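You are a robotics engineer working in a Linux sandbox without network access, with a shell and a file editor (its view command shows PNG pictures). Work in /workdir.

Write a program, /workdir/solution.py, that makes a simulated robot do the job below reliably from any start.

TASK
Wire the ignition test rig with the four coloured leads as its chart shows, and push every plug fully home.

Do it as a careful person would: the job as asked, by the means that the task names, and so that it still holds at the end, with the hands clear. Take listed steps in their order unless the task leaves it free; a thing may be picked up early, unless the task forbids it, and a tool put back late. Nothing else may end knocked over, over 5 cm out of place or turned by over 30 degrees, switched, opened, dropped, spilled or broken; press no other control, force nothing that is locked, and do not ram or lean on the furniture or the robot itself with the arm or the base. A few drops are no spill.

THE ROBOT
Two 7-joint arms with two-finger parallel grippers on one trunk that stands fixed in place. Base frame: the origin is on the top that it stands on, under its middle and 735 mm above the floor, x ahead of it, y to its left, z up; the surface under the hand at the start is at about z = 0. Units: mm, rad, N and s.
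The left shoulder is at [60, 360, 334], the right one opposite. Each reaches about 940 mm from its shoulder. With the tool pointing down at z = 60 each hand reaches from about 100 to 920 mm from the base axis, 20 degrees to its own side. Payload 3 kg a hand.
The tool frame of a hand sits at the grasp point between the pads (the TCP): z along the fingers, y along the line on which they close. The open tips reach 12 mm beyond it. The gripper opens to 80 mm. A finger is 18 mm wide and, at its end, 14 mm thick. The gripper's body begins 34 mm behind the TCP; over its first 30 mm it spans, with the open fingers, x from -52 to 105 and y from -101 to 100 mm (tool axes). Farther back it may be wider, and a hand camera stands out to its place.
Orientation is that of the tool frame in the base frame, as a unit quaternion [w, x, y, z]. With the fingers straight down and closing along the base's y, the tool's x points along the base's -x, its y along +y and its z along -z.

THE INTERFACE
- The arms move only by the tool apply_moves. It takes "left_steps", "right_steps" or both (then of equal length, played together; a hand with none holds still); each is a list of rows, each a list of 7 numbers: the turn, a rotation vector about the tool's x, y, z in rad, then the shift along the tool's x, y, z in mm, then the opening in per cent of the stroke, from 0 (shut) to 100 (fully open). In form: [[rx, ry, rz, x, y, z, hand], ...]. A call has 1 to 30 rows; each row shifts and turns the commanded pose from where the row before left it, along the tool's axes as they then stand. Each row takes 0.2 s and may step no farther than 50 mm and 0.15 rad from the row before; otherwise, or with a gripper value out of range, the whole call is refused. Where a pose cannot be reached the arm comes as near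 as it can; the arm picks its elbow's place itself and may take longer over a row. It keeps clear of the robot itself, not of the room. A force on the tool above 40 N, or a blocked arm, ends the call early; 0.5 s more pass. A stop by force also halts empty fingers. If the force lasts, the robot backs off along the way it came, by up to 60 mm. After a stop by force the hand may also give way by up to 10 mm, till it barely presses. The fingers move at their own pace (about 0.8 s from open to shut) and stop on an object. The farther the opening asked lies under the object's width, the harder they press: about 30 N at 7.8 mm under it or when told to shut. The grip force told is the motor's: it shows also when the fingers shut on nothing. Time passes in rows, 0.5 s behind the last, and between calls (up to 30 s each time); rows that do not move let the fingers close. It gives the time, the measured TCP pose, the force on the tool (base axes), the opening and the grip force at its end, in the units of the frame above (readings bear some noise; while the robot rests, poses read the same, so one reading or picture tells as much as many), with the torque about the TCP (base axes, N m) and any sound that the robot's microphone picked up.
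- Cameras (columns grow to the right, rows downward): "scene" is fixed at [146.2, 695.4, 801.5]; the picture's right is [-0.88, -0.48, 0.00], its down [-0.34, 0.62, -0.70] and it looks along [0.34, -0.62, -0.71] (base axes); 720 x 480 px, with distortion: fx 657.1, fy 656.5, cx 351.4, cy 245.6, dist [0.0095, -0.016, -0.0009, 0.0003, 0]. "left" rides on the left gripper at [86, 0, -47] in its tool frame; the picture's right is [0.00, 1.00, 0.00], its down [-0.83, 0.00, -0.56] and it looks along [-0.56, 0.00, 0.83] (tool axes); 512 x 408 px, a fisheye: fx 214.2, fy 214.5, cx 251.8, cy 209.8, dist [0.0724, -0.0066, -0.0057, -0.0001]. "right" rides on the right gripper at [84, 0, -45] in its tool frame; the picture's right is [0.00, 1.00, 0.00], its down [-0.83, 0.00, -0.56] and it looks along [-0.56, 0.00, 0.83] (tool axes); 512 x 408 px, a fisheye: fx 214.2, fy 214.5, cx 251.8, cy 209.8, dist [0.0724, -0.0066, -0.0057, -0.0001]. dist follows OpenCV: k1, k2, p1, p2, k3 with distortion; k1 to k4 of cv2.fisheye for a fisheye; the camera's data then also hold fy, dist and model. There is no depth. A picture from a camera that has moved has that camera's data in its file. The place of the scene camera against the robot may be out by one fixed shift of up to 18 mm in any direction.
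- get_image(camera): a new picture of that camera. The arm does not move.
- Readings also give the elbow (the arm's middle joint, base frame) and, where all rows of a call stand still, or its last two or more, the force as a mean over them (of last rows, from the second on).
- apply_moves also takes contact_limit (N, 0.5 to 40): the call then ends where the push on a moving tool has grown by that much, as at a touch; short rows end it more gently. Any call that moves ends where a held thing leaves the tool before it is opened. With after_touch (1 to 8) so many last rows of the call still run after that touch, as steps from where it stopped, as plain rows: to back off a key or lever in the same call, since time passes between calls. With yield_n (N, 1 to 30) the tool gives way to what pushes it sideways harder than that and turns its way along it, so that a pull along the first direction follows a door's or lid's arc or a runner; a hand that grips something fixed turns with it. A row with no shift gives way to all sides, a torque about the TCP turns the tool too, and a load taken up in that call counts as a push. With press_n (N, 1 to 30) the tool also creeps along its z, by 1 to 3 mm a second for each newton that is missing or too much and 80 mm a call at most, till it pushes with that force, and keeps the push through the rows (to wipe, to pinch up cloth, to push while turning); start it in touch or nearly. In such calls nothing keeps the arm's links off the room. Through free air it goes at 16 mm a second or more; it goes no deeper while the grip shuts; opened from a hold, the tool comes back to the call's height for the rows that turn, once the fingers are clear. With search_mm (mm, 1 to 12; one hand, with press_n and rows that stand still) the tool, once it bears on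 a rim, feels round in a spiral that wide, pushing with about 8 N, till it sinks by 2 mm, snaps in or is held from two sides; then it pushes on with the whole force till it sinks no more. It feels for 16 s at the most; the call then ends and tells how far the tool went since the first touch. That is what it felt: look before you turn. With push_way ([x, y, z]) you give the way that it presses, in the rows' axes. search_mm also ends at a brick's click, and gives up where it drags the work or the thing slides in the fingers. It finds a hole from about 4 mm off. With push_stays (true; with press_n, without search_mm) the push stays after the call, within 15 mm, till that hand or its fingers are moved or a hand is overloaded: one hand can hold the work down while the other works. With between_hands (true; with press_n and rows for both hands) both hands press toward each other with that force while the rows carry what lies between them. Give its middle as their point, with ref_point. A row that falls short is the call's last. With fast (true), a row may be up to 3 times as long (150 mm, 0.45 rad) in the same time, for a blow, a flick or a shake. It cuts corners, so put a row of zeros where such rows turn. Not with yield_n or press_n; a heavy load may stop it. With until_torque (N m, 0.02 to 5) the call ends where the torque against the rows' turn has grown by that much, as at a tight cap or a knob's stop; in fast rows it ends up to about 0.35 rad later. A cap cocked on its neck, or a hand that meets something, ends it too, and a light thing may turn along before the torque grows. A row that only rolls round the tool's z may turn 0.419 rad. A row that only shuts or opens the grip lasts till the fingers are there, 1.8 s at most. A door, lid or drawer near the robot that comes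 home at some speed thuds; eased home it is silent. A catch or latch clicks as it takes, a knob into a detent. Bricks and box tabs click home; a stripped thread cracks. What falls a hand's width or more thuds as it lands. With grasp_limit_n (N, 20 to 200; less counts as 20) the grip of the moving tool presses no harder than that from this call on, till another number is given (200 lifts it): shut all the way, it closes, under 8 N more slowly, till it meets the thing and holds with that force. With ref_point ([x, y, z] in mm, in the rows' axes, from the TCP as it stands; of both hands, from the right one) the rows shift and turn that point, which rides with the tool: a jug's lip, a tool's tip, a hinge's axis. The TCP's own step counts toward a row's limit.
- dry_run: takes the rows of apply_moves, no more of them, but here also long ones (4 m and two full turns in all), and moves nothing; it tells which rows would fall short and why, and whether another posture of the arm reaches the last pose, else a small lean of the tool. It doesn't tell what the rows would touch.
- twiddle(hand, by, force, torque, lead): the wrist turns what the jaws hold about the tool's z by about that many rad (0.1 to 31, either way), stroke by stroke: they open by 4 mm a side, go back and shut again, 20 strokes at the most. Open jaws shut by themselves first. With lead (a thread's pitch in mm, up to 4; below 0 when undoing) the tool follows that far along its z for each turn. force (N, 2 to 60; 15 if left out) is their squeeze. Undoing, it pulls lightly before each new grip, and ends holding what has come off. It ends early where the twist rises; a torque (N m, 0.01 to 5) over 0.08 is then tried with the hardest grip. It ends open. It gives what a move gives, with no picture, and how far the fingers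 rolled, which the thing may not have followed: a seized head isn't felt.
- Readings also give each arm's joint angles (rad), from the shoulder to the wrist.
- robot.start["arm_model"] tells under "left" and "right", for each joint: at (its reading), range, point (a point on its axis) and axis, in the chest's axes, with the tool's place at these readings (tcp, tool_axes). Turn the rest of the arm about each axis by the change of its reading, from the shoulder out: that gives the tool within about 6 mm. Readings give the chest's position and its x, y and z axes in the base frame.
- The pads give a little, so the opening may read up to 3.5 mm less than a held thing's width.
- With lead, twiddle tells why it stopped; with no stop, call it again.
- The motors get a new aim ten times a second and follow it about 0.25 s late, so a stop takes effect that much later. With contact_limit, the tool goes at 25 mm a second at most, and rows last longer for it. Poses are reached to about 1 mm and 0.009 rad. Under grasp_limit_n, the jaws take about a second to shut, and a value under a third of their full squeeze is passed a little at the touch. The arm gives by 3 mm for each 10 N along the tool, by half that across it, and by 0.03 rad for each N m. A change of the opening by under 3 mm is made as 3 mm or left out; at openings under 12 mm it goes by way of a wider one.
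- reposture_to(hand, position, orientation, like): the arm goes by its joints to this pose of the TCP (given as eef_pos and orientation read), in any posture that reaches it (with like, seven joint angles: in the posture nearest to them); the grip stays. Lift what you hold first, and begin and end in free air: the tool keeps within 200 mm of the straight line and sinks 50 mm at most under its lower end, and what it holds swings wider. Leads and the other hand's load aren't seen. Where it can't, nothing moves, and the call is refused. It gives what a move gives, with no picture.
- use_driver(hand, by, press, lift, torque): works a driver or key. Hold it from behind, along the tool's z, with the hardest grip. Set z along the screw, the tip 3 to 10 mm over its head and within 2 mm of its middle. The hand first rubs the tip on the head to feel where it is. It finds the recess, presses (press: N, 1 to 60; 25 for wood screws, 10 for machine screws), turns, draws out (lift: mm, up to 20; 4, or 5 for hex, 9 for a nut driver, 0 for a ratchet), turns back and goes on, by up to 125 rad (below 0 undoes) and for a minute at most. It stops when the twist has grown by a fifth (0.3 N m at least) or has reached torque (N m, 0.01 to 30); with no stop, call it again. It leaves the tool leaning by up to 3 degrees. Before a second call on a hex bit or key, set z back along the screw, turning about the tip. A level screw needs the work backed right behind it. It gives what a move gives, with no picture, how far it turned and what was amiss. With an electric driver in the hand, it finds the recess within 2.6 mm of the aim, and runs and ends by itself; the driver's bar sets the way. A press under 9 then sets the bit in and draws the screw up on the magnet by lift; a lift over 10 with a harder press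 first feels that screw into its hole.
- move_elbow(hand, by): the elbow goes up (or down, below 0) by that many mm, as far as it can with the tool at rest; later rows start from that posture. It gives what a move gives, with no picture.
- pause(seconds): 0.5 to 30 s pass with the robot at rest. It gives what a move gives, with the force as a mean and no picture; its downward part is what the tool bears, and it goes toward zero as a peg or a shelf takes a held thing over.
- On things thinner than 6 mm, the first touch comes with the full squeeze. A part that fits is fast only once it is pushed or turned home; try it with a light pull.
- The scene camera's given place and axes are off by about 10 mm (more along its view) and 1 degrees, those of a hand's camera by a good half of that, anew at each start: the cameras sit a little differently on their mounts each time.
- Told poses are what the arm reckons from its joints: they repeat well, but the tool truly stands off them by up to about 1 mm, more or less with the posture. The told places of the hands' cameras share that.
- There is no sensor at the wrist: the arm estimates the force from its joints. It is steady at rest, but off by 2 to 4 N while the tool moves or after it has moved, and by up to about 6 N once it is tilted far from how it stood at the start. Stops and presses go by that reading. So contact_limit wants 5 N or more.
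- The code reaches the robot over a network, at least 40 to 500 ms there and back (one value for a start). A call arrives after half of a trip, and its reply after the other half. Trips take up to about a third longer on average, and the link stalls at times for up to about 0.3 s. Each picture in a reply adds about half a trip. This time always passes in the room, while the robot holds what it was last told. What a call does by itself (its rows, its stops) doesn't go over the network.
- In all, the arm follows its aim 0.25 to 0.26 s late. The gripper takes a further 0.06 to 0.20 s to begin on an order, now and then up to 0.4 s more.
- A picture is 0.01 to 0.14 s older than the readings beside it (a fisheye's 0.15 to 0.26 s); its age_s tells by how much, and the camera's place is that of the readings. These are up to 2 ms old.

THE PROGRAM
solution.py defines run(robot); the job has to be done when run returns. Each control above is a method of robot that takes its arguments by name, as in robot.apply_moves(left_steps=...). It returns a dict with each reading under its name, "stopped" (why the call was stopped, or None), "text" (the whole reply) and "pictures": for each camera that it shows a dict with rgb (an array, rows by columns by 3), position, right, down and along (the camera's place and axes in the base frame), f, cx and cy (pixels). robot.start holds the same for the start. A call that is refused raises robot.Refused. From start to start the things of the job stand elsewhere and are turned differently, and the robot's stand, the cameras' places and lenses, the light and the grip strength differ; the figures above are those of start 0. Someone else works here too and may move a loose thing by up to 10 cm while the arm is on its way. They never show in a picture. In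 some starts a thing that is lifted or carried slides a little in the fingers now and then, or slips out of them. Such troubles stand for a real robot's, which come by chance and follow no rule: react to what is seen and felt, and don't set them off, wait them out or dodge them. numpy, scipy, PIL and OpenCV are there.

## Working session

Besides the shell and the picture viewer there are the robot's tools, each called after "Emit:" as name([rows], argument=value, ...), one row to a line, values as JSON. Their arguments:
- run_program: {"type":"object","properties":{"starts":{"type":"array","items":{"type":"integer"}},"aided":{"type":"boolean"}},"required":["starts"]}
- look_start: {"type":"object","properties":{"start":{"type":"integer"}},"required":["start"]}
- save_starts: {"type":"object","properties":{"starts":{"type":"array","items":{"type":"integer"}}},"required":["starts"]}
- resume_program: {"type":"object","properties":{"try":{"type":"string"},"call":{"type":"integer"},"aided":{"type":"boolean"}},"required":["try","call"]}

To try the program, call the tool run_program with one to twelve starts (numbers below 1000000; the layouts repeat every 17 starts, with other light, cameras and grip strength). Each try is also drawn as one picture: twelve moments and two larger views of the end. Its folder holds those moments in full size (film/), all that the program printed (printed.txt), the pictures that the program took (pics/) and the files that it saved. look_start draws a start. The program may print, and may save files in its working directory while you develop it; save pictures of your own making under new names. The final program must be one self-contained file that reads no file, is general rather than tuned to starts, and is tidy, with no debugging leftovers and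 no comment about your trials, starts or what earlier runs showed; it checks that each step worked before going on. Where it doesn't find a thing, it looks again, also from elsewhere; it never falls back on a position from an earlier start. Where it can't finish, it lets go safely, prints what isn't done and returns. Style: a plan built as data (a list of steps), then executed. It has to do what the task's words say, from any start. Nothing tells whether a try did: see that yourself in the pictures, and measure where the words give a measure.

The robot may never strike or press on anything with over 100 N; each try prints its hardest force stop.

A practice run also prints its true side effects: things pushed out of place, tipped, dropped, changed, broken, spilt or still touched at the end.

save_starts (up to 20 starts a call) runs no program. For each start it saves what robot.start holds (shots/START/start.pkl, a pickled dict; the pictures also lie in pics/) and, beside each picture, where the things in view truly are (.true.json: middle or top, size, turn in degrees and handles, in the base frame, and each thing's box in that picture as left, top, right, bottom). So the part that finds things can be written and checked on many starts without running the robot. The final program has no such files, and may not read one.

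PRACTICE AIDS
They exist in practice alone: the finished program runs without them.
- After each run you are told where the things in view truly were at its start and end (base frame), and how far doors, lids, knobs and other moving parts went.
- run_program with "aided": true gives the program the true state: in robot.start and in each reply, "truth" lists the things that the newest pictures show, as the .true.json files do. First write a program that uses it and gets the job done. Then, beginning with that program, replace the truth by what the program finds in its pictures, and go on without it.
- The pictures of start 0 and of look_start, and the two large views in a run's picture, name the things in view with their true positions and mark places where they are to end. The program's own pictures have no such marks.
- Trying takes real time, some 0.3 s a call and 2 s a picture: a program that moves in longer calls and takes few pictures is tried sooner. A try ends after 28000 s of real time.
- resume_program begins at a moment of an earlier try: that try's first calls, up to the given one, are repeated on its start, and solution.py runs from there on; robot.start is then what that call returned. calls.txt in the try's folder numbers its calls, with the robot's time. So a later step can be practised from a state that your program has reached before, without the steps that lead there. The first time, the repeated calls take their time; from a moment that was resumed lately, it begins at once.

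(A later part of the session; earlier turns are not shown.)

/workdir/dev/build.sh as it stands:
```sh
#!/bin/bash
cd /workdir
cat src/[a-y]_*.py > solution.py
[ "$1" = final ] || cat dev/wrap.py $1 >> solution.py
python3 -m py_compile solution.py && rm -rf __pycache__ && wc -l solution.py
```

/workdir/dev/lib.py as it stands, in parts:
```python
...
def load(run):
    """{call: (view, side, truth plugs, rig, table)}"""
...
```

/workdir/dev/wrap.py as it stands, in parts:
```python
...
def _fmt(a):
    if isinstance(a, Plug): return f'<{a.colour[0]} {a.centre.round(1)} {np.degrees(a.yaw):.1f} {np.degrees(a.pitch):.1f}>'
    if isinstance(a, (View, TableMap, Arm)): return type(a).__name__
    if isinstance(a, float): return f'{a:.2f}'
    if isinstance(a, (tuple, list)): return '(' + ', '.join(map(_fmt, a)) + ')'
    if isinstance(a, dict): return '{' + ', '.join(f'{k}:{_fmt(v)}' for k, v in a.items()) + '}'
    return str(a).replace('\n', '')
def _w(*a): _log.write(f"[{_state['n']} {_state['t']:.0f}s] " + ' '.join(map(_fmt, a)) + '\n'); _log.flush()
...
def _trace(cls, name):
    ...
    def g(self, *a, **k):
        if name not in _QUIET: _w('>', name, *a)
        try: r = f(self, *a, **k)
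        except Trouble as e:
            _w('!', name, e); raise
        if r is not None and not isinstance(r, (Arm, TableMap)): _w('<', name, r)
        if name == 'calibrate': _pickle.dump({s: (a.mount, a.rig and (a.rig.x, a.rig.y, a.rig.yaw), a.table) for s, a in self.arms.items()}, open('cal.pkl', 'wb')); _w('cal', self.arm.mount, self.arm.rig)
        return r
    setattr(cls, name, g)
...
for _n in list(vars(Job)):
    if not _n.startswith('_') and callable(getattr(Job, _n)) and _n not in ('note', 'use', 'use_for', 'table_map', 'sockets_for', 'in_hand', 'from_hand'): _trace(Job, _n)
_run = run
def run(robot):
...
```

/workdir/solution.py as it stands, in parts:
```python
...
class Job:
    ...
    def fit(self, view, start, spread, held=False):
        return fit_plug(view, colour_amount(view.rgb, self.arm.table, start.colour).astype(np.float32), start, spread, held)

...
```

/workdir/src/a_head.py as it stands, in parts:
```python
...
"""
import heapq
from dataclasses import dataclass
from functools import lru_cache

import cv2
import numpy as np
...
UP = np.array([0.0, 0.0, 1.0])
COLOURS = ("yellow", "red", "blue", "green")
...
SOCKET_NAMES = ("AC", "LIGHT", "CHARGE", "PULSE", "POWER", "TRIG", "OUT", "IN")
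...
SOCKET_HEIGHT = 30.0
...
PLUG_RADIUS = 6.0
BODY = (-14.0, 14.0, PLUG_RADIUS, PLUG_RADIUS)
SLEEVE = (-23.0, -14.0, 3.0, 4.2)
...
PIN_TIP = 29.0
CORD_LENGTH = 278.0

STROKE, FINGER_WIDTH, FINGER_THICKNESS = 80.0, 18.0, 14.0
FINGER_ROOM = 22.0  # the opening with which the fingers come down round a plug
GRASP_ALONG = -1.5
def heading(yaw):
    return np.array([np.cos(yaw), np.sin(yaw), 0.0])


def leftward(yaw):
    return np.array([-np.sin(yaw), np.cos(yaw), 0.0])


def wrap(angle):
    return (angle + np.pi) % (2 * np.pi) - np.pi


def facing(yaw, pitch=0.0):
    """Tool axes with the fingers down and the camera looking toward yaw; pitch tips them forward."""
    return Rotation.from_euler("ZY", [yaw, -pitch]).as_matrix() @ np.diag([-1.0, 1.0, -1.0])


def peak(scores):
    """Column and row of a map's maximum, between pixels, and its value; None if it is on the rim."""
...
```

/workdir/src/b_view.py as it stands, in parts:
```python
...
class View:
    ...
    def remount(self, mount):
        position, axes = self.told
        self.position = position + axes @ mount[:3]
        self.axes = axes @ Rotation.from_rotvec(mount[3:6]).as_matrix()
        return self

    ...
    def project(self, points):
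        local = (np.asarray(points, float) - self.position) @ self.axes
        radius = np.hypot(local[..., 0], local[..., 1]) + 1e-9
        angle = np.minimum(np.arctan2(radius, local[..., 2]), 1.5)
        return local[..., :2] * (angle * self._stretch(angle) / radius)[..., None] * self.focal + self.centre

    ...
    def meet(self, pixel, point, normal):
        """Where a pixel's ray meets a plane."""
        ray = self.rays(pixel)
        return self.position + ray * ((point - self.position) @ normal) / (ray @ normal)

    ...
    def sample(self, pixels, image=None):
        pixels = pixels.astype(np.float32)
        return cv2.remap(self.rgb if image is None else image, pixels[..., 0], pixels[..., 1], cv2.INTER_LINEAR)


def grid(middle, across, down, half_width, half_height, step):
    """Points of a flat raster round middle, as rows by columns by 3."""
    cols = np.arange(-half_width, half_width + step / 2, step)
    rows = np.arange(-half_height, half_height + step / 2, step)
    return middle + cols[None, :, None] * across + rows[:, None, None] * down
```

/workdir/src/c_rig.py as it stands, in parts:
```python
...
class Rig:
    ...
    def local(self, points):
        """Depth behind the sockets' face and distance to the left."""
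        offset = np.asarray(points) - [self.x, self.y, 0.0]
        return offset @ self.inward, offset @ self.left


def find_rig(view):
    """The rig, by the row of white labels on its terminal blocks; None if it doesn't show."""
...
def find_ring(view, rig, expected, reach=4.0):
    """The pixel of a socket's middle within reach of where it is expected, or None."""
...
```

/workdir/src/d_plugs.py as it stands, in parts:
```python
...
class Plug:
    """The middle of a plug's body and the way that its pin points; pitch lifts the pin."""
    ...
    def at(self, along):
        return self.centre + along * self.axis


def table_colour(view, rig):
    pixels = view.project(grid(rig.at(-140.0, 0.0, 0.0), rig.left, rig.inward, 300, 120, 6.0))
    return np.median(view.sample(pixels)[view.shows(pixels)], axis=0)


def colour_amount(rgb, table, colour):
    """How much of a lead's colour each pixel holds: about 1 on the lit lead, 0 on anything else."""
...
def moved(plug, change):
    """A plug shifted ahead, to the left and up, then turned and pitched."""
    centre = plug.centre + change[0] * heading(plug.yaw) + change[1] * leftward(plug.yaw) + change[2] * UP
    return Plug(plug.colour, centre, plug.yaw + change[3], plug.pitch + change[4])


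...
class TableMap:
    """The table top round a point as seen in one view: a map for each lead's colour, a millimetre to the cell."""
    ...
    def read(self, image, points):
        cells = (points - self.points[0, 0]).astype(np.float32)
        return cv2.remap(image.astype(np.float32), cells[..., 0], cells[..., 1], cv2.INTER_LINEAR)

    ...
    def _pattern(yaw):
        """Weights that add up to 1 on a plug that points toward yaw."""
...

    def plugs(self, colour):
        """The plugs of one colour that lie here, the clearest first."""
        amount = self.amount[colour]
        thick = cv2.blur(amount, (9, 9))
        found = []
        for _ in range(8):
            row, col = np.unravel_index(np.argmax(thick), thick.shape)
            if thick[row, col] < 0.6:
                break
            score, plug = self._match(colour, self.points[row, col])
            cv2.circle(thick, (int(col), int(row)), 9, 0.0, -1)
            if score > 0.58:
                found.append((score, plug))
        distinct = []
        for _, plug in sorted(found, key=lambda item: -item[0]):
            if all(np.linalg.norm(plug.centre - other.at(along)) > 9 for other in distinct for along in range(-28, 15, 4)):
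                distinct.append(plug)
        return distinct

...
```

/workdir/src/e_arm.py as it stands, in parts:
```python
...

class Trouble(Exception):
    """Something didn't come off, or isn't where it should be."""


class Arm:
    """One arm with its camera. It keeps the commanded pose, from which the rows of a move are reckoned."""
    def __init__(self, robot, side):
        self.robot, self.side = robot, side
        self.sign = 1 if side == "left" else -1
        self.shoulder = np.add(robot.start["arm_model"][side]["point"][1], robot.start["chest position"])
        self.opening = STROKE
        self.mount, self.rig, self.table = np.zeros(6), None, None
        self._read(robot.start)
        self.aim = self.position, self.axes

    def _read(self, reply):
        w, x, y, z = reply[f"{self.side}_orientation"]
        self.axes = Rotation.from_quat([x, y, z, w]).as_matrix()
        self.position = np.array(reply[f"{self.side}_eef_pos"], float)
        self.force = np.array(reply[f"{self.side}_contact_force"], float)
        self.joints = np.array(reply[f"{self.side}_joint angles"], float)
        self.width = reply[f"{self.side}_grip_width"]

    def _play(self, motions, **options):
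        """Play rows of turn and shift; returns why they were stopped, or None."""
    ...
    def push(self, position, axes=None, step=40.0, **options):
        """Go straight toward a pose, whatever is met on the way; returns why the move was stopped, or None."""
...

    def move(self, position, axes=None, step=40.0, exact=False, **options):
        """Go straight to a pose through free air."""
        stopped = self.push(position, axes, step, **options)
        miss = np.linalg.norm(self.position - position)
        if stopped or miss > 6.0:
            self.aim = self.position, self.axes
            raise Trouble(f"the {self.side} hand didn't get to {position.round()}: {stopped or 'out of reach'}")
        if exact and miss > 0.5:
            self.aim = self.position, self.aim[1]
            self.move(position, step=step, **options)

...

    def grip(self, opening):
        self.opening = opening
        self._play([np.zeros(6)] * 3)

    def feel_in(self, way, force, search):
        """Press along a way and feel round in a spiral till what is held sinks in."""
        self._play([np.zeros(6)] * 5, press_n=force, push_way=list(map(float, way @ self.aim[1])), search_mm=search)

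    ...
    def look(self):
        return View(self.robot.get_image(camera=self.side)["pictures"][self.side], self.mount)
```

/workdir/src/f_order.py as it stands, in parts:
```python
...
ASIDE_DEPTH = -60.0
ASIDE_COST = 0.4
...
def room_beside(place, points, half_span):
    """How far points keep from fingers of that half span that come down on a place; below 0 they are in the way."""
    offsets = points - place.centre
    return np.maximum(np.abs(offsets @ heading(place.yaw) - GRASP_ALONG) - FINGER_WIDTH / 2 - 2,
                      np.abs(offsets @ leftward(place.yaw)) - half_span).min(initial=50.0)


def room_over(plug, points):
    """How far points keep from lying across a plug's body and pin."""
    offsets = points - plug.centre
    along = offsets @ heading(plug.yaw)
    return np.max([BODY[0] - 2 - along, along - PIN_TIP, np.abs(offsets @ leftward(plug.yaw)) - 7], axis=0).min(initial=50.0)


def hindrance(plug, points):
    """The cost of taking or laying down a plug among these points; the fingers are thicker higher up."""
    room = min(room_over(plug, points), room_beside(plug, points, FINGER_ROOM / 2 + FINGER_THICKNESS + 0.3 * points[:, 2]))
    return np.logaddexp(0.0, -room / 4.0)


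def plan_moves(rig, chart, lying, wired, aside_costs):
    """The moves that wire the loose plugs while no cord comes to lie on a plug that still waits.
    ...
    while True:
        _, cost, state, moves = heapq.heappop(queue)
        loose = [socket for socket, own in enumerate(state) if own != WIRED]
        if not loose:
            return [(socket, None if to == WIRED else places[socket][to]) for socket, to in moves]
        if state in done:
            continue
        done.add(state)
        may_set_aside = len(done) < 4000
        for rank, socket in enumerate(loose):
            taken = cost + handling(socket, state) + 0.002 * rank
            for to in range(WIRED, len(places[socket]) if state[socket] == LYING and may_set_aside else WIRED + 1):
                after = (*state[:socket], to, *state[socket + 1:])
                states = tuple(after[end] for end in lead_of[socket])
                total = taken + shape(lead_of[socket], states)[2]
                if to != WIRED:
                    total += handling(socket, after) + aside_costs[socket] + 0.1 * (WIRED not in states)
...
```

View /workdir/pics/m.png

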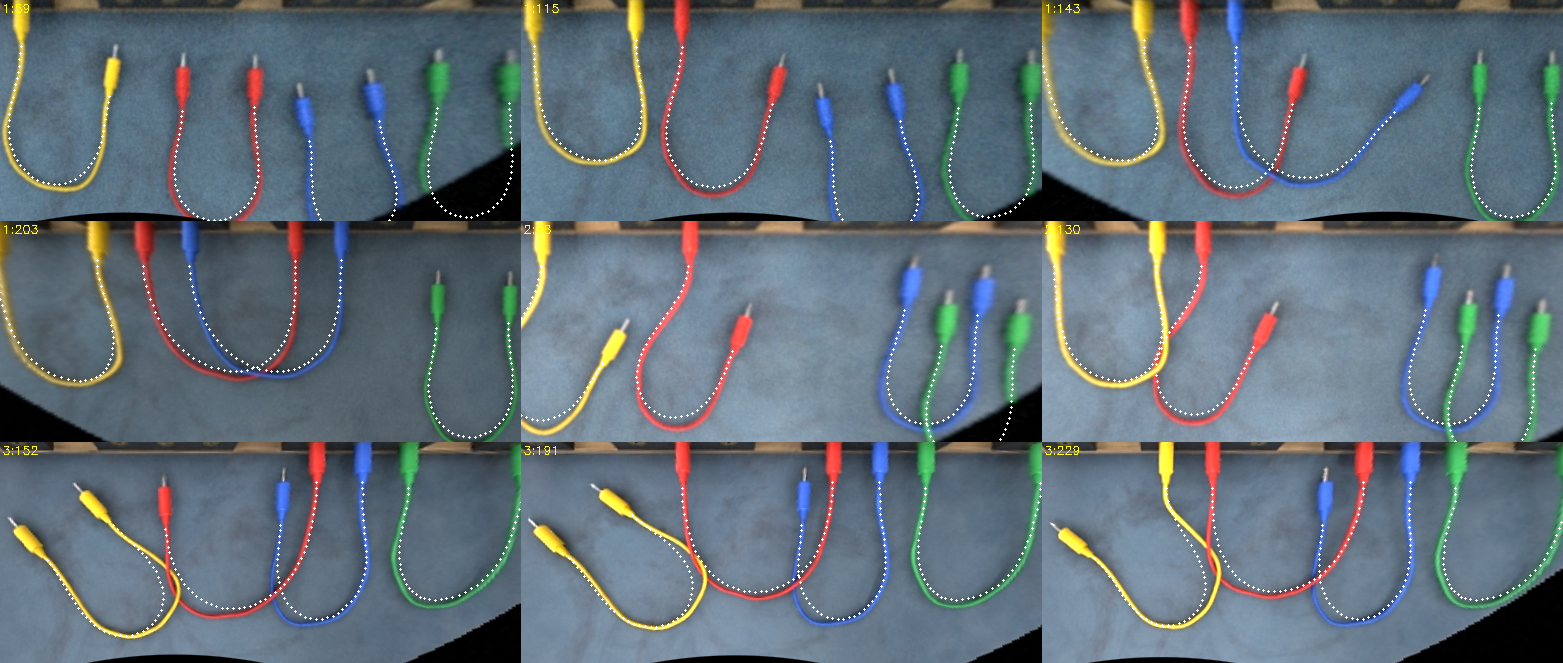

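```bash
cd /workdir && python3 - <<'E'
s=open('src/a_head.py').read()
s=s.replace("CORD_LENGTH = 278.0","CORD_LENGTH = 288.0")
open('src/a_head.py','w').write(s)
s=open('src/f_order.py').read()
s=s.replace("len(done) < 4000","len(done) < 12000")
open('src/f_order.py','w').write(s)

s=open('src/d_plugs.py').read()
a=s.index("    def plugs(self, colour):")
s=s[:a]+'''    def others(self, colour):
        """Where the leads of the other colours show."""
        return np.max([amount for other, amount in self.amount.items() if other != colour], axis=0)

    def plugs(self, colour):
        """What looks like a plug of one colour here, also under another lead's cord, as (score, plug)."""
        own, covered = self.amount[colour], self.others(colour)
        thick = cv2.blur(own, (9, 9))
        found = []
        for _ in range(8):
            row, col = np.unravel_index(np.argmax(thick), thick.shape)
            if thick[row, col] < 0.5:
                break
            cv2.circle(thick, (int(col), int(row)), 9, 0.0, -1)
            points = grid(self.points[row, col], *np.eye(3)[:2], 48, 48, 1.0)
            found.append(self._match(colour, points, self.read(own, points), self.read(covered, points)))
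        return distinct([(score, plug) for score, plug in found if score > 0.58])

    def _match(self, colour, points, own, covered):
        def scores(yaw):
            pattern = self._pattern(yaw)
            return (cv2.matchTemplate(own, pattern, cv2.TM_CCORR)
                    + 0.5 * cv2.matchTemplate(covered, np.maximum(pattern, 0), cv2.TM_CCORR))

        def best(yaws):
            peaks = [(peak(scores(yaw)), yaw) for yaw in yaws]
            return max(((found[2], found[0], found[1], yaw) for found, yaw in peaks if found), default=(0, 0, 0, 0))

        coarse = best(np.radians(np.arange(0, 360, 10)))[3]
        score, col, row, yaw = best(coarse + np.radians(np.arange(-8, 8.1, 1)))
        return score, Plug(colour, points[30, 30] + [col, row, 0], wrap(yaw))

    def cord(self, plug):
        """Places along a plug's cord, each turned toward the plug."""
        amount = cv2.GaussianBlur(self.amount[plug.colour], (0, 0), 1.5)
        places = [Plug(plug.colour, plug.at(SLEEVE[0] - 2), plug.yaw)]
        turns = np.radians(np.arange(-24, 25, 3))
        for _ in range(28):
            last = places[-1]
            ways = np.array([heading(last.yaw + turn) for turn in turns])
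            scores = self.read(amount, last.centre - ways[:, None] * np.arange(2, 17, 2)[:, None]).mean(axis=1)
            if scores.max() < 0.2:
                break
            best = np.argmax(scores - 0.2 * np.abs(turns))
            places.append(Plug(plug.colour, last.centre - 4 * ways[best], last.yaw + turns[best]))
        return places


def distinct(found):
    """Of several (score, plug), the best for each place, the clearest first."""
    kept = []
    for score, plug in sorted(found, key=lambda item: -item[0]):
        if all(np.linalg.norm(plug.centre - other.at(along)) > 9 for _, other in kept for along in range(-28, 15, 4)):
            kept.append((score, plug))
    return kept


'''
open('src/d_plugs.py','w').write(s)

s=open('src/e_arm.py').read()
a=s.index("    def move(self"); b=s.index("    def grip(self")
s=s[:a]+'''    def move(self, position, axes=None, step=40.0, within=2.5, **options):
        """Go straight to a pose through free air, and once more if the hand comes to rest beside it."""
        axes = self.aim[1] if axes is None else axes
        for _ in range(2):
            stopped = self.push(position, axes, step, **options)
            miss = np.linalg.norm(self.position - position)
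            twisted = Rotation.from_matrix(axes.T @ self.axes).magnitude() > 0.04
            if stopped:
                raise Trouble(f"the {self.side} hand was {stopped}")
            if miss < within and not twisted:
                return
            self.aim = self.position, self.axes if twisted else axes
        if miss > 4.0 or twisted:
            raise Trouble(f"the {self.side} hand can't reach {position.round()}")

    def rise(self, height):
        """Go straight up, unless the hand is that high already, and stop if a cord has caught on it."""
        if self.position[2] < height - 3:
            self.move(level(self.aim[0], height), step=10.0, contact_limit=SNAG_FORCE)

'''+s[b:]
s=s.replace('''        self.width = reply[f"{self.side}_grip_width"]
''','''        self.width = reply[f"{self.side}_grip_width"]
        self.snapped |= re.search(r"heard:.*snap", reply["text"]) is not None
''').replace("        self.opening = STROKE\n","        self.opening, self.snapped = STROKE, False\n")
s=s.replace("class Trouble","SNAG_FORCE = 14.0\n\n\nclass Trouble",1)
open('src/e_arm.py','w').write(s)
s=open('src/a_head.py').read()
s=s.replace("import heapq\n","import heapq\nimport re\nfrom collections import Counter\n")
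s=s.replace("def wrap(angle):","def level(point, height):\n    return np.array([point[0], point[1], height])\n\n\ndef wrap(angle):")
open('src/a_head.py','w').write(s)
E
cat > src/g_job.py <<'E'
# ---------------------------------------------------------------- the job

# Heights of the TCP.
CORD_HEIGHT, GRASP_HEIGHT, CARRY_HEIGHT, CLOSE_HEIGHT, SURVEY_HEIGHT = 13.2, 14.0, 64.0, 110.0, 230.0
STANDOFF = 22.0  # from the pin's tip to the socket, where both show in one picture
PIN_LENGTH = PIN_TIP - BODY[1]
TOUCH_FORCE, SEATED_FORCE, BODY_FORCE, SHOULDER_FORCE = 8.0, 18.0, 21.0, 32.0

# Where the hand looks from: the rig's depth, side (toward the other arm), height, and for some also yaw and pitch.
CALIBRATION_POSES = ((-10, 0, 110, 0.0, 0.44), (-15, -40, 95, 0.7, 0.14), (-15, 40, 95, -0.7, 0.14), (-25, 0, 75, 0.0, 0.0),
                     (-20, 130, 95, 0.0, 0.14))
CHART_POSES = ((-30, 80, 250, 0.0, 0.7), (0, 40, 220, 0.0, 0.8), (-10, 120, 280, 0.0, 0.6))
SURVEY_POSES = ((-30, 20, 230), (10, 170, 180), (10, -130, 180), (-90, 20, 300), (40, 60, 130), (40, -60, 130))
OVERVIEWS = ((360.0, 40.0, 230.0), (420.0, 120.0, 320.0), (330.0, 100.0, 380.0), (440.0, -60.0, 360.0))  # base frame

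# How far a fitted plug may be from its guess, in the figures of moved().
ON_TABLE, IN_FINGERS, IN_SOCKET = (3, 3, 0.3, 0.1, 0.01), (5, 2, 4, 0.02, 0.15), (6, 2, 0.3, 0.01, 0.01)


class Job:
    """The steps of the plan, and what is known of the rig and the leads between them."""

    def __init__(self, robot):
        self.arms = {side: Arm(robot, side) for side in ("left", "right")}
        self.arm = None  # the arm that is out over the table
        self.chart = None  # each socket's colour
        self.wired, self.home = set(), set()  # the sockets that hold their plug, and those where it is fully in
        self.lying, self.expected = None, {}  # each socket's loose plug, as last seen and as the plan has it
        self.held, self.bias = None, None  # the held plug's middle and tip in the tool's axes, and the fit's error in them
        self.inspected = False
        self.awkward = set()
        self.tries, self.pulls, self.asides = Counter(), Counter(), Counter()

    # ---- getting about

    def park(self, side):
        arm = self.arms[side]
        arm.rise(SURVEY_HEIGHT)
        arm.move(np.array([430.0, arm.sign * 400.0, 520.0]), facing(0.0))
        if self.arm is arm:
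            self.arm = None

    def use(self, side):
        """Bring one arm into play, with the other out of its way."""
        if self.arm and self.arm.side != side:
            self.park(self.arm.side)
        self.arm = self.arms[side]
        return self.arm

    def use_for(self, points, yaw=0.0):
        """Use the arm whose wrist turns to that yaw and which needn't fold up to get to the points."""
        if abs(yaw) > 1.2:
            return self.use("right" if yaw > 0 else "left")
        if min(map(self.arm.reach, points)) > 400:
            return self.arm
        return self.use(max(self.arms, key=lambda side: min(map(self.arms[side].reach, points))))

    def look_from(self, depth, side, height, yaw=0.0, pitch=0.0):
        arm = self.arm
        arm.rise(height if arm.position[2] < CARRY_HEIGHT + 5 else 0.0)
        arm.move(arm.rig.at(depth, -arm.sign * side, height), facing(arm.rig.yaw + arm.sign * yaw, pitch))
        return arm.look()

    def look_down_on(self, point):
        depth, side = self.arm.rig.local(point)
        return self.look_from(depth + 55.0, -self.arm.sign * side, CLOSE_HEIGHT)

    # ---- finding things

    def calibrate(self, side):
        """Find the rig with one hand's camera, and that camera's true place on the hand."""
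        arm = self.use(side)
        for (x, y, z), middle in zip(OVERVIEWS, (70.0, 20.0, 110.0, -20.0)):
            arm.move(np.array([x, -arm.sign * y, z]), facing(0.0))
            overview = arm.look()
            arm.rig = find_rig(overview)
            if arm.rig is None:
                continue
            views = [self.look_from(depth, middle + aside, *rest) for depth, aside, *rest in CALIBRATION_POSES]
            found = calibrate(views, arm.rig)
            if found:
                arm.mount, arm.rig = found
                arm.table = table_colour(overview.remount(arm.mount), arm.rig)
                return
        raise Trouble("the rig's sockets aren't found")

    def read_chart(self):
        for pose in CHART_POSES:
            self.chart = read_chart(self.look_from(*pose), self.arm.rig)
            if self.chart:
                return
        raise Trouble("the chart can't be read")

    def amount(self, view, colour):
        return colour_amount(view.rgb, self.arm.table, colour).astype(np.float32)

    def seated(self, socket):
        return seated(self.arm.rig, self.chart[socket], socket)

    def table_map(self, view, middle, half_depth, half_width):
        return TableMap(view, self.arm.rig, self.arm.table, middle, half_depth, half_width, map(self.seated, self.wired))

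    def holds_plug(self, view, socket):
        plug = self.seated(socket)
        pixels = view.project(grid(plug.at(-4.0) + 3.0 * UP, plug.axis, leftward(plug.yaw), 5.0, 3.0, 1.0))
        return np.median(view.sample(pixels, self.amount(view, plug.colour))) > 0.25

    def survey(self):
        """See which sockets hold their plug and where the loose plugs lie, unless nothing was touched since."""
        if self.lying is not None:
            return
        found = {colour: [] for colour in COLOURS}
        for pose in SURVEY_POSES:
            view = self.look_from(*pose)
            if pose is SURVEY_POSES[0]:
                self.wired = {socket for socket in range(len(self.chart)) if self.holds_plug(view, socket)}
                self.home &= self.wired
            table = self.table_map(view, self.arm.rig.at(-150.0, 0.0, 0.0), 190, 460)
            lying, clear = {}, True
            for colour in COLOURS:
                sockets = [socket for socket, own in enumerate(self.chart) if own == colour and socket not in self.wired]
                found[colour] = distinct(found[colour] + table.plugs(colour))[:len(sockets)] if sockets else []
                clear &= sum(score > 0.72 for score, _ in found[colour]) == len(sockets)
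                if len(found[colour]) == len(sockets):
                    plugs = sorted((plug for _, plug in found[colour]), key=lambda plug: -plug.centre @ self.arm.rig.left)
                    lying.update(zip(sockets, plugs))
            if clear:
                break
        self.lying = lying

    def make_plan(self):
        """The steps that are still to be done, as things lie now."""
        self.survey()
        waiting = {socket: plug for socket, plug in self.lying.items() if self.tries[socket] < MOST_TRIES}
        costs = [ASIDE_COST * 3 ** self.asides[socket] for socket in range(len(self.chart))]
        moves = plan_moves(self.arm.rig, self.chart, waiting, self.wired, costs)
        self.expected = dict(self.lying)
        plan = [("seat", socket) for socket in sorted(self.wired - self.home) if self.tries[socket] < MOST_TRIES]
        plan += [("wire", socket) if spot is None else ("set_aside", socket, spot) for socket, spot in moves]
        return plan + [("inspect",)] * bool(plan or not self.inspected)

    # ---- taking and laying down

    def take(self, socket, goal):
        """Take the loose plug that belongs in a socket, with an arm that can also get to the goal."""
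        self.survey()
        if any(own not in self.lying or np.linalg.norm(self.lying[own].centre - plug.centre) > 14
               for own, plug in self.expected.items()):
            raise Trouble("the leads have shifted")
        lying, self.lying = self.lying, None
        plug = lying.pop(socket)
        del self.expected[socket]
        self.tries[socket] += 1
        self.use_for([plug.centre, goal], plug.yaw)
        self.arm.opening = FINGER_ROOM
        view = self.look_down_on(plug.centre)
        table = self.table_map(view, plug.centre, 150, 150)
        plug = next((near for _, near in table.plugs(plug.colour) if np.linalg.norm(near.centre - plug.centre) < 20), None)
        if plug is None:
            raise Trouble(f"the {self.chart[socket]} plug isn't where it was")
        plug, _ = fit_plug(view, self.amount(view, plug.colour), plug, ON_TABLE)
        obstacles = np.vstack([table.points[table.others(plug.colour) > 0.6],
                               *map(plug_points, [*lying.values(), *map(self.seated, self.wired)])])
        if socket in self.awkward or plug_room(plug, obstacles) < 0 and self.pulls[socket] % 3 < 2:
            self.awkward.discard(socket)
            self.pulls[socket] += 1
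            self.pull_clear(plug, table, obstacles, lying)
            raise Trouble(f"the {plug.colour} plug had to be pulled clear")
        self.pulls[socket] = 0
        self.awkward.add(socket)
        self.grasp(socket, plug)
        self.awkward.discard(socket)

    def grasp(self, socket, plug):
        arm = self.arm
        arm.move(level(plug.at(GRASP_ALONG), CLOSE_HEIGHT - 10), facing(plug.yaw))
        arm.move(level(plug.at(GRASP_ALONG), 52.0), step=10.0, contact_limit=TOUCH_FORCE)
        view = arm.look()
        plug, share = fit_plug(view, self.amount(view, plug.colour), plug, ON_TABLE)
        if share < 0.45:
            self.awkward.discard(socket)
            raise Trouble(f"the {plug.colour} plug isn't where it was")
        self.close_on(plug.at(GRASP_ALONG), plug.yaw, GRASP_HEIGHT)
        if abs(arm.width - 2 * PLUG_RADIUS + 0.6) > 1.4:
            raise Trouble(f"the fingers didn't close well on the {plug.colour} plug")
        resting = Plug(plug.colour, level(arm.position - GRASP_ALONG * plug.axis, PLUG_RADIUS), plug.yaw)
        self.held, self.bias = self.in_hand(resting), np.zeros((2, 3))
        seen = self.in_hand(self.find_held(arm.look(), plug.colour))
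        self.bias = np.clip(seen - self.held, [[-1, 0, -3.5], [-1, 0, -1.5]], [[5, 0, -0.5], [5, 0, 1.5]])
        self.held = seen - self.bias

    def close_on(self, point, yaw, height):
        """Come down till the fingers' tips are just over the table, and shut them."""
        arm = self.arm
        arm.move(level(point, height + 9), facing(yaw), step=10.0, contact_limit=TOUCH_FORCE)
        if arm.push(level(point, height), step=1.5, contact_limit=TOUCH_FORCE):
            arm.push(arm.position + 0.5 * UP)
        if arm.position[2] > height + 4:
            raise Trouble("something lies under the fingers")
        arm.grip(0.0)

    def in_hand(self, plug):
        return (np.array([plug.centre, plug.at(PIN_TIP)]) - self.arm.position) @ self.arm.axes

    def find_held(self, view, colour):
        """The plug as it shows between the fingers, where it may have slid or tipped."""
        centre, tip = self.arm.position + (self.held + self.bias) @ self.arm.axes.T
        way = tip - centre
        guess = Plug(colour, centre, np.arctan2(way[1], way[0]), np.arctan2(way[2], np.hypot(*way[:2])))
        amount, fits = self.amount(view, colour), []
        for ahead, up, pitch in product((0.0, -6.0, 6.0), (0.0, -3.0), (0.0, -0.2, 0.2)):
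            fits.append(fit_plug(view, amount, moved(guess, [ahead, 0, up, 0, pitch]), IN_FINGERS, held=True))
            if fits[-1][1] > 0.88:
                break
        plug, share = max(fits, key=lambda fit: fit[1])
        if share < 0.6:
            raise Trouble(f"the {colour} plug doesn't sit well in the fingers")
        return plug

    def pull_clear(self, plug, table, obstacles, lying):
        """Take a plug by its cord and draw it back to where the fingers have room round it."""
        rig = self.arm.rig
        grips = [(min(room_beside(place, obstacles, CORD_ROOM / 2 + FINGER_THICKNESS), 4.0) - index / 8, place)
                 for index, place in enumerate(table.cord(plug)) if rig.local(place.centre)[0] < -50]
        if not grips:
            raise Trouble(f"the {plug.colour} cord can't be followed")
        grip = max(grips, key=lambda item: item[0])[1]
        mates = [other for other in [*lying.values(), *map(self.seated, self.wired)] if other.colour == plug.colour]

        def worth(shift):
            after = Plug(plug.colour, plug.centre + shift, plug.yaw)
            taut = sum(max(0.0, np.linalg.norm(after.centre - mate.centre) - 190) for mate in mates)
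            return (min(plug_room(after, obstacles), 20.0) - np.linalg.norm(shift) / 12 - taut / 3
                    - max(0.0, rig.local(after.centre)[0] - ASIDE_DEPTH))

        shift = max((-length * heading(grip.yaw + turn) for length in range(30, 111, 10) for turn in np.linspace(-1.2, 1.2, 9)),
                    key=worth)
        yaw = wrap(2 * grip.yaw) / 2
        arm = self.use_for([grip.centre, grip.centre + shift], yaw)
        arm.opening = CORD_ROOM
        arm.move(level(grip.centre, CLOSE_HEIGHT), facing(yaw))
        self.close_on(grip.centre, yaw, CORD_HEIGHT)
        if arm.width > 1.5:
            arm.move(level(grip.centre, CORD_HEIGHT + 4), step=2.0)
            arm.move(level(grip.centre + shift, CORD_HEIGHT + 4), step=6.0, contact_limit=TOUCH_FORCE)

    def carry(self, position):
        """Lift the held plug over the other leads and bring it down again, pointing at the rig."""
        arm = self.arm
        arm.rise(CARRY_HEIGHT)
        arm.move(level(position, CARRY_HEIGHT), facing(arm.rig.yaw), step=10.0, contact_limit=SNAG_FORCE)
        arm.move(position, step=10.0, contact_limit=SNAG_FORCE)

    def let_go(self):
        """Lay down what is held, clear of the rig, open the fingers and lift them."""
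        arm, held, self.held = self.arm, self.held, None
        if held is not None and arm.width > 2:
            back = max(0.0, arm.rig.local(arm.position)[0] - ASIDE_DEPTH)
            arm.push(arm.aim[0] - back * arm.rig.inward, step=4.0)
            arm.push(level(arm.aim[0], GRASP_HEIGHT + 0.5), step=3.0, contact_limit=TOUCH_FORCE)
        arm.grip(FINGER_ROOM + 2)
        arm.rise(CARRY_HEIGHT)

    def set_aside(self, socket, spot):
        self.take(socket, spot.centre)
        self.asides[socket] += 1
        self.carry(level(spot.at(GRASP_ALONG), GRASP_HEIGHT + 8))
        self.let_go()
        self.expected[socket] = spot

    # ---- plugging in

    def wire(self, socket):
        self.take(socket, self.arm.rig.socket(socket))
        arm, inward = self.arm, self.arm.rig.inward
        hole, touch = self.line_up(socket)
        rest, arm.snapped, self.inspected = arm.force, False, False
        arm.move(touch - 4.0 * inward, step=6.0, within=0.5)
        arm.push(touch + 4.0 * inward, step=1.5)
        if (arm.position - touch) @ inward < 2.0:
            arm.push(touch - inward, step=2.0)
            arm.feel_in(inward, 12.0, 5.0)
            if (arm.position - touch) @ inward < 2.5:
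                raise Trouble(f"the pin doesn't go into {SOCKET_NAMES[socket]}")
        self.press(touch + PIN_LENGTH * inward, rest, BODY_FORCE)
        gap = PIN_LENGTH - (arm.position - touch) @ inward
        if not arm.snapped and gap > 8.0:
            raise Trouble(f"the pin sticks in {SOCKET_NAMES[socket]}")
        self.held = None
        self.wired.add(socket)
        arm.grip(FINGER_ROOM + 2)
        if not arm.snapped:
            self.press_shoulder(hole, max(gap, 4.0))
        if arm.snapped:
            self.home.add(socket)
        arm.rise(CARRY_HEIGHT)

    def line_up(self, socket):
        """Hold the plug level before its socket; returns the socket's mouth and the TCP at which the pin gets there."""
        arm, rig = self.arm, self.arm.rig
        hole = rig.socket(socket)
        self.carry(hole - STANDOFF * rig.inward - facing(rig.yaw) @ self.held[1])
        for _ in range(3):
            view = arm.look()
            self.held = self.in_hand(self.find_held(view, self.chart[socket])) - self.bias
            ring = find_ring(view, rig, rig.socket(socket))
            if ring is not None:
                hole = level(view.meet(ring, hole, rig.inward), SOCKET_HEIGHT)
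            centre, tip = self.held
            droop = np.arctan2(tip[2] - centre[2], centre[0] - tip[0])
            if abs(droop) > 0.25 or not -9.0 < centre[0] < 4.0 or centre[2] > 11.0:
                raise Trouble(f"the {self.chart[socket]} plug has slid in the fingers")
            axes = facing(rig.yaw, droop if abs(droop) > 0.03 else 0.0)
            touch = hole - axes @ tip
            if np.linalg.norm(touch - STANDOFF * rig.inward - arm.position) < 2.5 and np.abs(axes - arm.aim[1]).max() < 0.03:
                break
            arm.move(touch - STANDOFF * rig.inward, axes, step=4.0)
        return hole, hole - arm.aim[1] @ tip

    def press(self, goal, rest, force):
        """Push along the socket's axis till the plug snaps in, and firmly after that; goal is the TCP with the plug home.

        Side load jams the pin, so the hand is steered back onto the axis, and sways a little if the plug sticks.
        """
        arm, rig = self.arm, self.arm.rig
        sways = [0.0 * UP, rig.left, -rig.left, UP, -UP]
        for _ in range(24):
            lack = (SEATED_FORCE if arm.snapped else force) - (rest - arm.force) @ rig.inward
            if lack < 2.0:
                sways.pop(0)
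                if arm.snapped or not sways:
                    break
            ahead = (goal - arm.position) @ rig.inward
            astray = goal - ahead * rig.inward + 0.8 * sways[0] - arm.position
            if ahead < -3.0 or arm.push(arm.aim[0] + np.clip(lack / 4, 0.0, 3.0) * rig.inward + 0.8 * astray, step=1.5):
                break
        arm.push(arm.position + rig.inward, step=2.0)

    def press_shoulder(self, hole, gap):
        """Hold the sleeve of a plug that stands out by gap and push on the back of its body, where the fingers can't slip."""
        arm, rig = self.arm, self.arm.rig
        goal = hole + (BODY[0] - BODY[1] - FINGER_WIDTH / 2 - 1.0) * rig.inward + 3.0 * UP
        arm.move(goal - (gap + 3.0) * rig.inward, facing(rig.yaw), step=6.0, within=0.7, contact_limit=SNAG_FORCE)
        arm.grip(0.0)
        self.press(goal, arm.force, SHOULDER_FORCE)
        arm.grip(FINGER_ROOM + 2)

    def gap(self, view, socket):
        """How far a plug stands out of its socket; None if it doesn't show there."""
        home = self.seated(socket)
        amount = self.amount(view, home.colour)
        plug, share = max((fit_plug(view, amount, moved(home, [-out, 0, 0, 0, 0]), IN_SOCKET) for out in (0.0, 4.0, 8.0)),
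                          key=lambda fit: fit[1])
        return (home.centre - plug.centre) @ home.axis if share > 0.5 else None

    def seat(self, socket):
        """Push home a plug that is in its socket but may not be fully in."""
        self.tries[socket] += 1
        self.lying = None
        arm = self.use_for([self.arm.rig.socket(socket)])
        arm.opening, arm.snapped = FINGER_ROOM + 2, False
        gap = self.gap(self.look_down_on(self.seated(socket).centre), socket)
        if gap is None:
            raise Trouble(f"the plug doesn't show in {SOCKET_NAMES[socket]}")
        arm.move(level(self.seated(socket).at(-gap - 27.0), CARRY_HEIGHT), step=20.0)
        self.press_shoulder(arm.rig.socket(socket), max(gap, 0.0))
        gap = self.gap(self.look_down_on(self.seated(socket).centre), socket)
        if not arm.snapped and (gap is None or gap > HOME_GAP):
            raise Trouble(f"the plug doesn't go home in {SOCKET_NAMES[socket]}")
        self.home.add(socket)

    def inspect(self):
        """Look at every plug from above; one that stands out isn't home."""
        groups = [range(0, 2), range(2, 4), range(4, 6), range(6, 8)][::self.arm.sign]
        for group in groups[::-1]:
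            middle = np.mean([self.seated(socket).centre for socket in group], axis=0)
            self.use_for([middle])
            view = self.look_down_on(middle)
            for socket in self.home.intersection(group):
                gap = self.gap(view, socket)
                if gap is None or gap > HOME_GAP:
                    self.home.discard(socket)
        self.inspected, self.lying = True, None

    # ---- running steps

    def carry_out(self, plan):
        for action, *arguments in plan:
            getattr(self, action)(*arguments)

    def undone(self):
        return [name for socket, name in enumerate(SOCKET_NAMES) if socket not in self.home]


E
cat > src/h_run.py <<'E'
PREPARATION = [("park", "left"), ("park", "right"), ("calibrate", "left"), ("calibrate", "right"), ("read_chart",)]


def run(robot):
    job = Job(robot)
    job.carry_out(PREPARATION)
    for _ in range(MOST_PLANS):
        try:
            plan = job.make_plan()
            job.carry_out(plan)
            if not plan or not job.undone():
                break
        except Trouble as trouble:
            print(f"planning again: {trouble}")
            job.let_go()
    job.park(job.arm.side)
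    print(f"not done: {', '.join(job.undone())}" if job.undone() else "all plugs are home")
E
python3 - <<'E'
s=open('/workdir/src/a_head.py').read()
s=s.replace("from functools import lru_cache\n","from functools import lru_cache\nfrom itertools import product\n")
s=s.replace("FINGER_ROOM = 22.0  # the opening with which the fingers come down round a plug","FINGER_ROOM, CORD_ROOM = 22.0, 16.0  # the openings with which the fingers come down round a plug and a cord")
open('/workdir/src/a_head.py','w').write(s)
s=open('/workdir/src/g_job.py').read()
s=s.replace("TOUCH_FORCE, SEATED","HOME_GAP = 2.0\nMOST_TRIES, MOST_PLANS = 10, 40\nTOUCH_FORCE, SEATED")
open('/workdir/src/g_job.py','w').write(s)
s=open('/workdir/src/f_order.py').read()
s=s.replace("def hindrance(",'''def plug_room(plug, points):
    """How far points keep from getting between the fingers, or hooking the pin, when a plug is taken."""
    return min(room_over(plug, points), room_beside(plug, points, (FINGER_ROOM + FINGER_THICKNESS) / 2))


def hindrance(''')
open('/workdir/src/f_order.py','w').write(s)
s=open('/workdir/dev/wrap.py').read()
s=s.replace("('note', 'use', 'use_for', 'table_map', 'sockets_for', 'in_hand', 'from_hand')","('note', 'use', 'use_for', 'table_map', 'in_hand', 'amount', 'seated', 'holds_plug', 'look_from', 'look_down_on', 'carry_out', 'undone')")
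s=s.replace("    if isinstance(a, float)","    if isinstance(a, np.ndarray) and a.size > 12: return 'array'\n    if isinstance(a, float)")
s=s.replace("not isinstance(r, (Arm, TableMap)): _w('<', name, r)","not isinstance(r, (Arm, TableMap)): _w('<', name, r)\n        if name == 'survey': _w('lying', self.lying, self.wired, self.home)\n        if name in ('grasp', 'line_up'): _w('held', self.held, self.bias)")
s=s.replace("_run = run","""_fit = fit_plug
def fit_plug(view, amount, start, spread, held=False):
    r = _fit(view, amount, start, spread, held); _w('    fit', start, r); return r
_run = run""")
open('/workdir/dev/wrap.py','w').write(s)
E
dev/build.sh
cat > dev/t9.py <<'E'
exec(open('dev/lib.py').read())
class A: pass
E=[]; H=[]
for s in (1,2,3,4,6,11):
    D=load(f'007_start{s}'); chart='yellow yellow red blue red blue green green'.split()
    for n in sorted(D):
        v,side,tr,g,tab=D[n]
        j=Job.__new__(Job); j.arm=A(); j.arm.rig=g; j.arm.table=tab; j.chart=chart
        true={k:p for k in range(8) for p in tr if np.linalg.norm(p.centre-seated(g,chart[k],k).centre)<12}
        if v.position[2]>260 and n>27:
            j.wired={k for k in range(8) if j.holds_plug(v,k)}
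            if j.wired!=set(true): print(s,n,'wired',j.wired,set(true))
            t=time.time(); tm=j.table_map(v,g.at(-150,0,0),190,460)
            for c in COLOURS:
                L=[p for p in tr if p.colour==c and p.centre[2]<20]; F=tm.plugs(c)
                for k,(sc,p) in enumerate(F):
                    d=min([np.linalg.norm(p.centre-q.centre)+20*abs(wrap(p.yaw-q.yaw)) for q in L],default=99)
                    if d>9 and k<len(L) or d>9 and sc>.7 or d<9 and sc<.72: print(s,n,c,k,len(L),f'{sc:.2f} {d:.0f}',p.centre.round())
                    E.append((d<9,sc))
                if len(F)<len(L): print(s,n,c,'few',[q.centre.round() for q in L],v.position.round())
        if n in sorted(D)[-3:] and 150<v.position[2]<180:
            for k,p in true.items():
                if abs(p.centre[1]-v.position[1])<100: gp=j.gap(v,k); H.append((round(g.x/50-.3)*50+15-14-p.centre[0],np.nan if gp is None else gp,k,s))
E=np.array(E); print(np.percentile(E[E[:,0]==1,1],[0,5,50]),np.percentile(E[E[:,0]==0,1],[50,95,100]),time.time()-t)
print(' '.join(f'{a:.0f}:{b:.1f}({s}/{k})' for a,b,k,s in sorted(H)))
E
python3 dev/t9.py
```

```text
1134 solution.py
1 30 green 0 2 0.72 4 [ 350. -133.    6.]
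1 30 green 1 2 0.69 17 [ 352. -205.    6.]
1 59 green 1 2 0.67 9 [ 349. -207.    6.]
2 30 blue 1 2 0.69 6 [ 353. -160.    6.]
2 30 green 1 2 0.70 11 [ 318. -194.    6.]
2 59 blue 1 2 0.71 5 [ 353. -159.    6.]
2 59 green 1 2 0.72 6 [ 317. -195.    6.]
2 88 blue 1 2 0.70 7 [ 353. -160.    6.]
2 88 green 1 2 0.70 9 [ 317. -195.    6.]
2 101 blue 1 2 0.69 7 [ 353. -160.    6.]
2 101 green 1 2 0.70 9 [ 317. -195.    6.]
2 159 yellow 0 0 0.71 99 [281. 191.   6.]
3 61 yellow 1 2 0.80 11 [333. 231.   6.]
3 191 green 0 0 0.73 99 [ 377. -262.    6.]
3 201 green 0 0 0.70 99 [ 377. -269.    6.]
3 229 blue 1 1 0.72 86 [ 376. -112.    6.]
3 229 green 0 0 0.75 99 [ 377. -271.    6.]
3 229 green 1 0 0.74 99 [ 377. -157.    6.]
4 30 green 0 2 0.72 5 [ 317. -139.    6.]
4 30 green few [array([ 317., -135.,    6.]), array([ 304., -204.,    6.])] [301. 191. 275.]
4 87 green few [array([ 317., -135.,    6.]), array([ 304., -204.,    6.])] [302. 178. 275.]
4 117 yellow 0 0 0.71 99 [378. 301.   6.]
4 117 red 1 1 0.72 107 [376. 153.   6.]
4 175 blue 1 1 0.74 200 [376. 108.   6.]
6 30 green 0 2 0.70 5 [ 279. -141.    6.]
6 30 green 1 2 0.62 16 [ 299. -216.    6.]
6 59 green 0 2 0.71 5 [ 279. -142.    6.]
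6 59 green 1 2 0.68 69 [ 288. -213.    6.]
6 116 blue few [array([268., -12.,   6.]), array([303., -76.,   6.])] [254. 100. 283.]
6 147 blue 0 1 0.94 70 [271.   4.   6.]
6 147 green 1 2 0.70 5 [ 296. -212.    6.]
6 177 blue 0 1 0.69 68 [271.   1.   6.]
11 59 blue few [array([ 368., -112.,    6.]), array([ 343., -179.,    6.])] [301.  -0. 279.]
11 86 blue 0 1 0.92 70 [372. -97.   6.]
11 86 blue 1 1 0.73 163 [279. -60.   6.]
11 116 blue 0 1 0.93 67 [374. -98.   6.]
11 144 blue 0 1 0.93 69 [373. -97.   6.]
11 144 blue 1 1 0.82 132 [255. -58.   6.]
11 174 blue few [array([379., -99.,   6.])] [ 302. -136.  280.]
11 177 blue few [array([379., -99.,   6.])] [ 302. -137.  280.]
11 180 blue few [array([379., -99.,   6.])] [ 302. -179.  280.]
11 209 blue 0 1 0.68 69 [372. -97.   6.]
11 238 blue 0 1 0.70 75 [367. -94.   6.]
[0.69 0.72 0.94] [0.63 0.8  0.94] 2.679487466812134
-0:0.9(2/5) -0:1.1(2/5) -0:0.1(2/1) -0:0.2(11/1) -0:0.3(1/1) -0:0.4(4/1) -0:0.4(2/7) -0:0.8(4/7) 0:-0.1(11/2) 0:0.0(11/0) 0:0.1(2/0) 0:0.2(2/2) 0:0.2(11/2) 0:0.2(1/0) 0:0.3(3/0) 0:0.4(1/2) 0:0.6(3/2) 0:0.7(2/2) 0:0.7(3/2) 0:0.7(3/1) 0:0.9(3/4) 0:1.0(1/2) 0:1.0(3/6) 0:1.0(3/5) 0:1.1(1/4) 0:1.2(3/5) 0:1.3(1/5) 0:1.4(1/3) 0:1.8(1/6) 0:2.1(1/5) 1:1.9(3/7) 1:1.1(2/6) 1:1.9(11/4) 2:2.3(4/5) 2:2.5(4/5) 2:3.0(1/7) 4:4.5(11/3) 4:4.8(11/7) 4:4.3(4/6) 4:4.3(4/0) 4:4.5(4/4) 4:5.2(11/6) 5:5.5(4/2) 5:5.7(4/2) 7:6.9(4/3) 7:8.2(2/3)
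```

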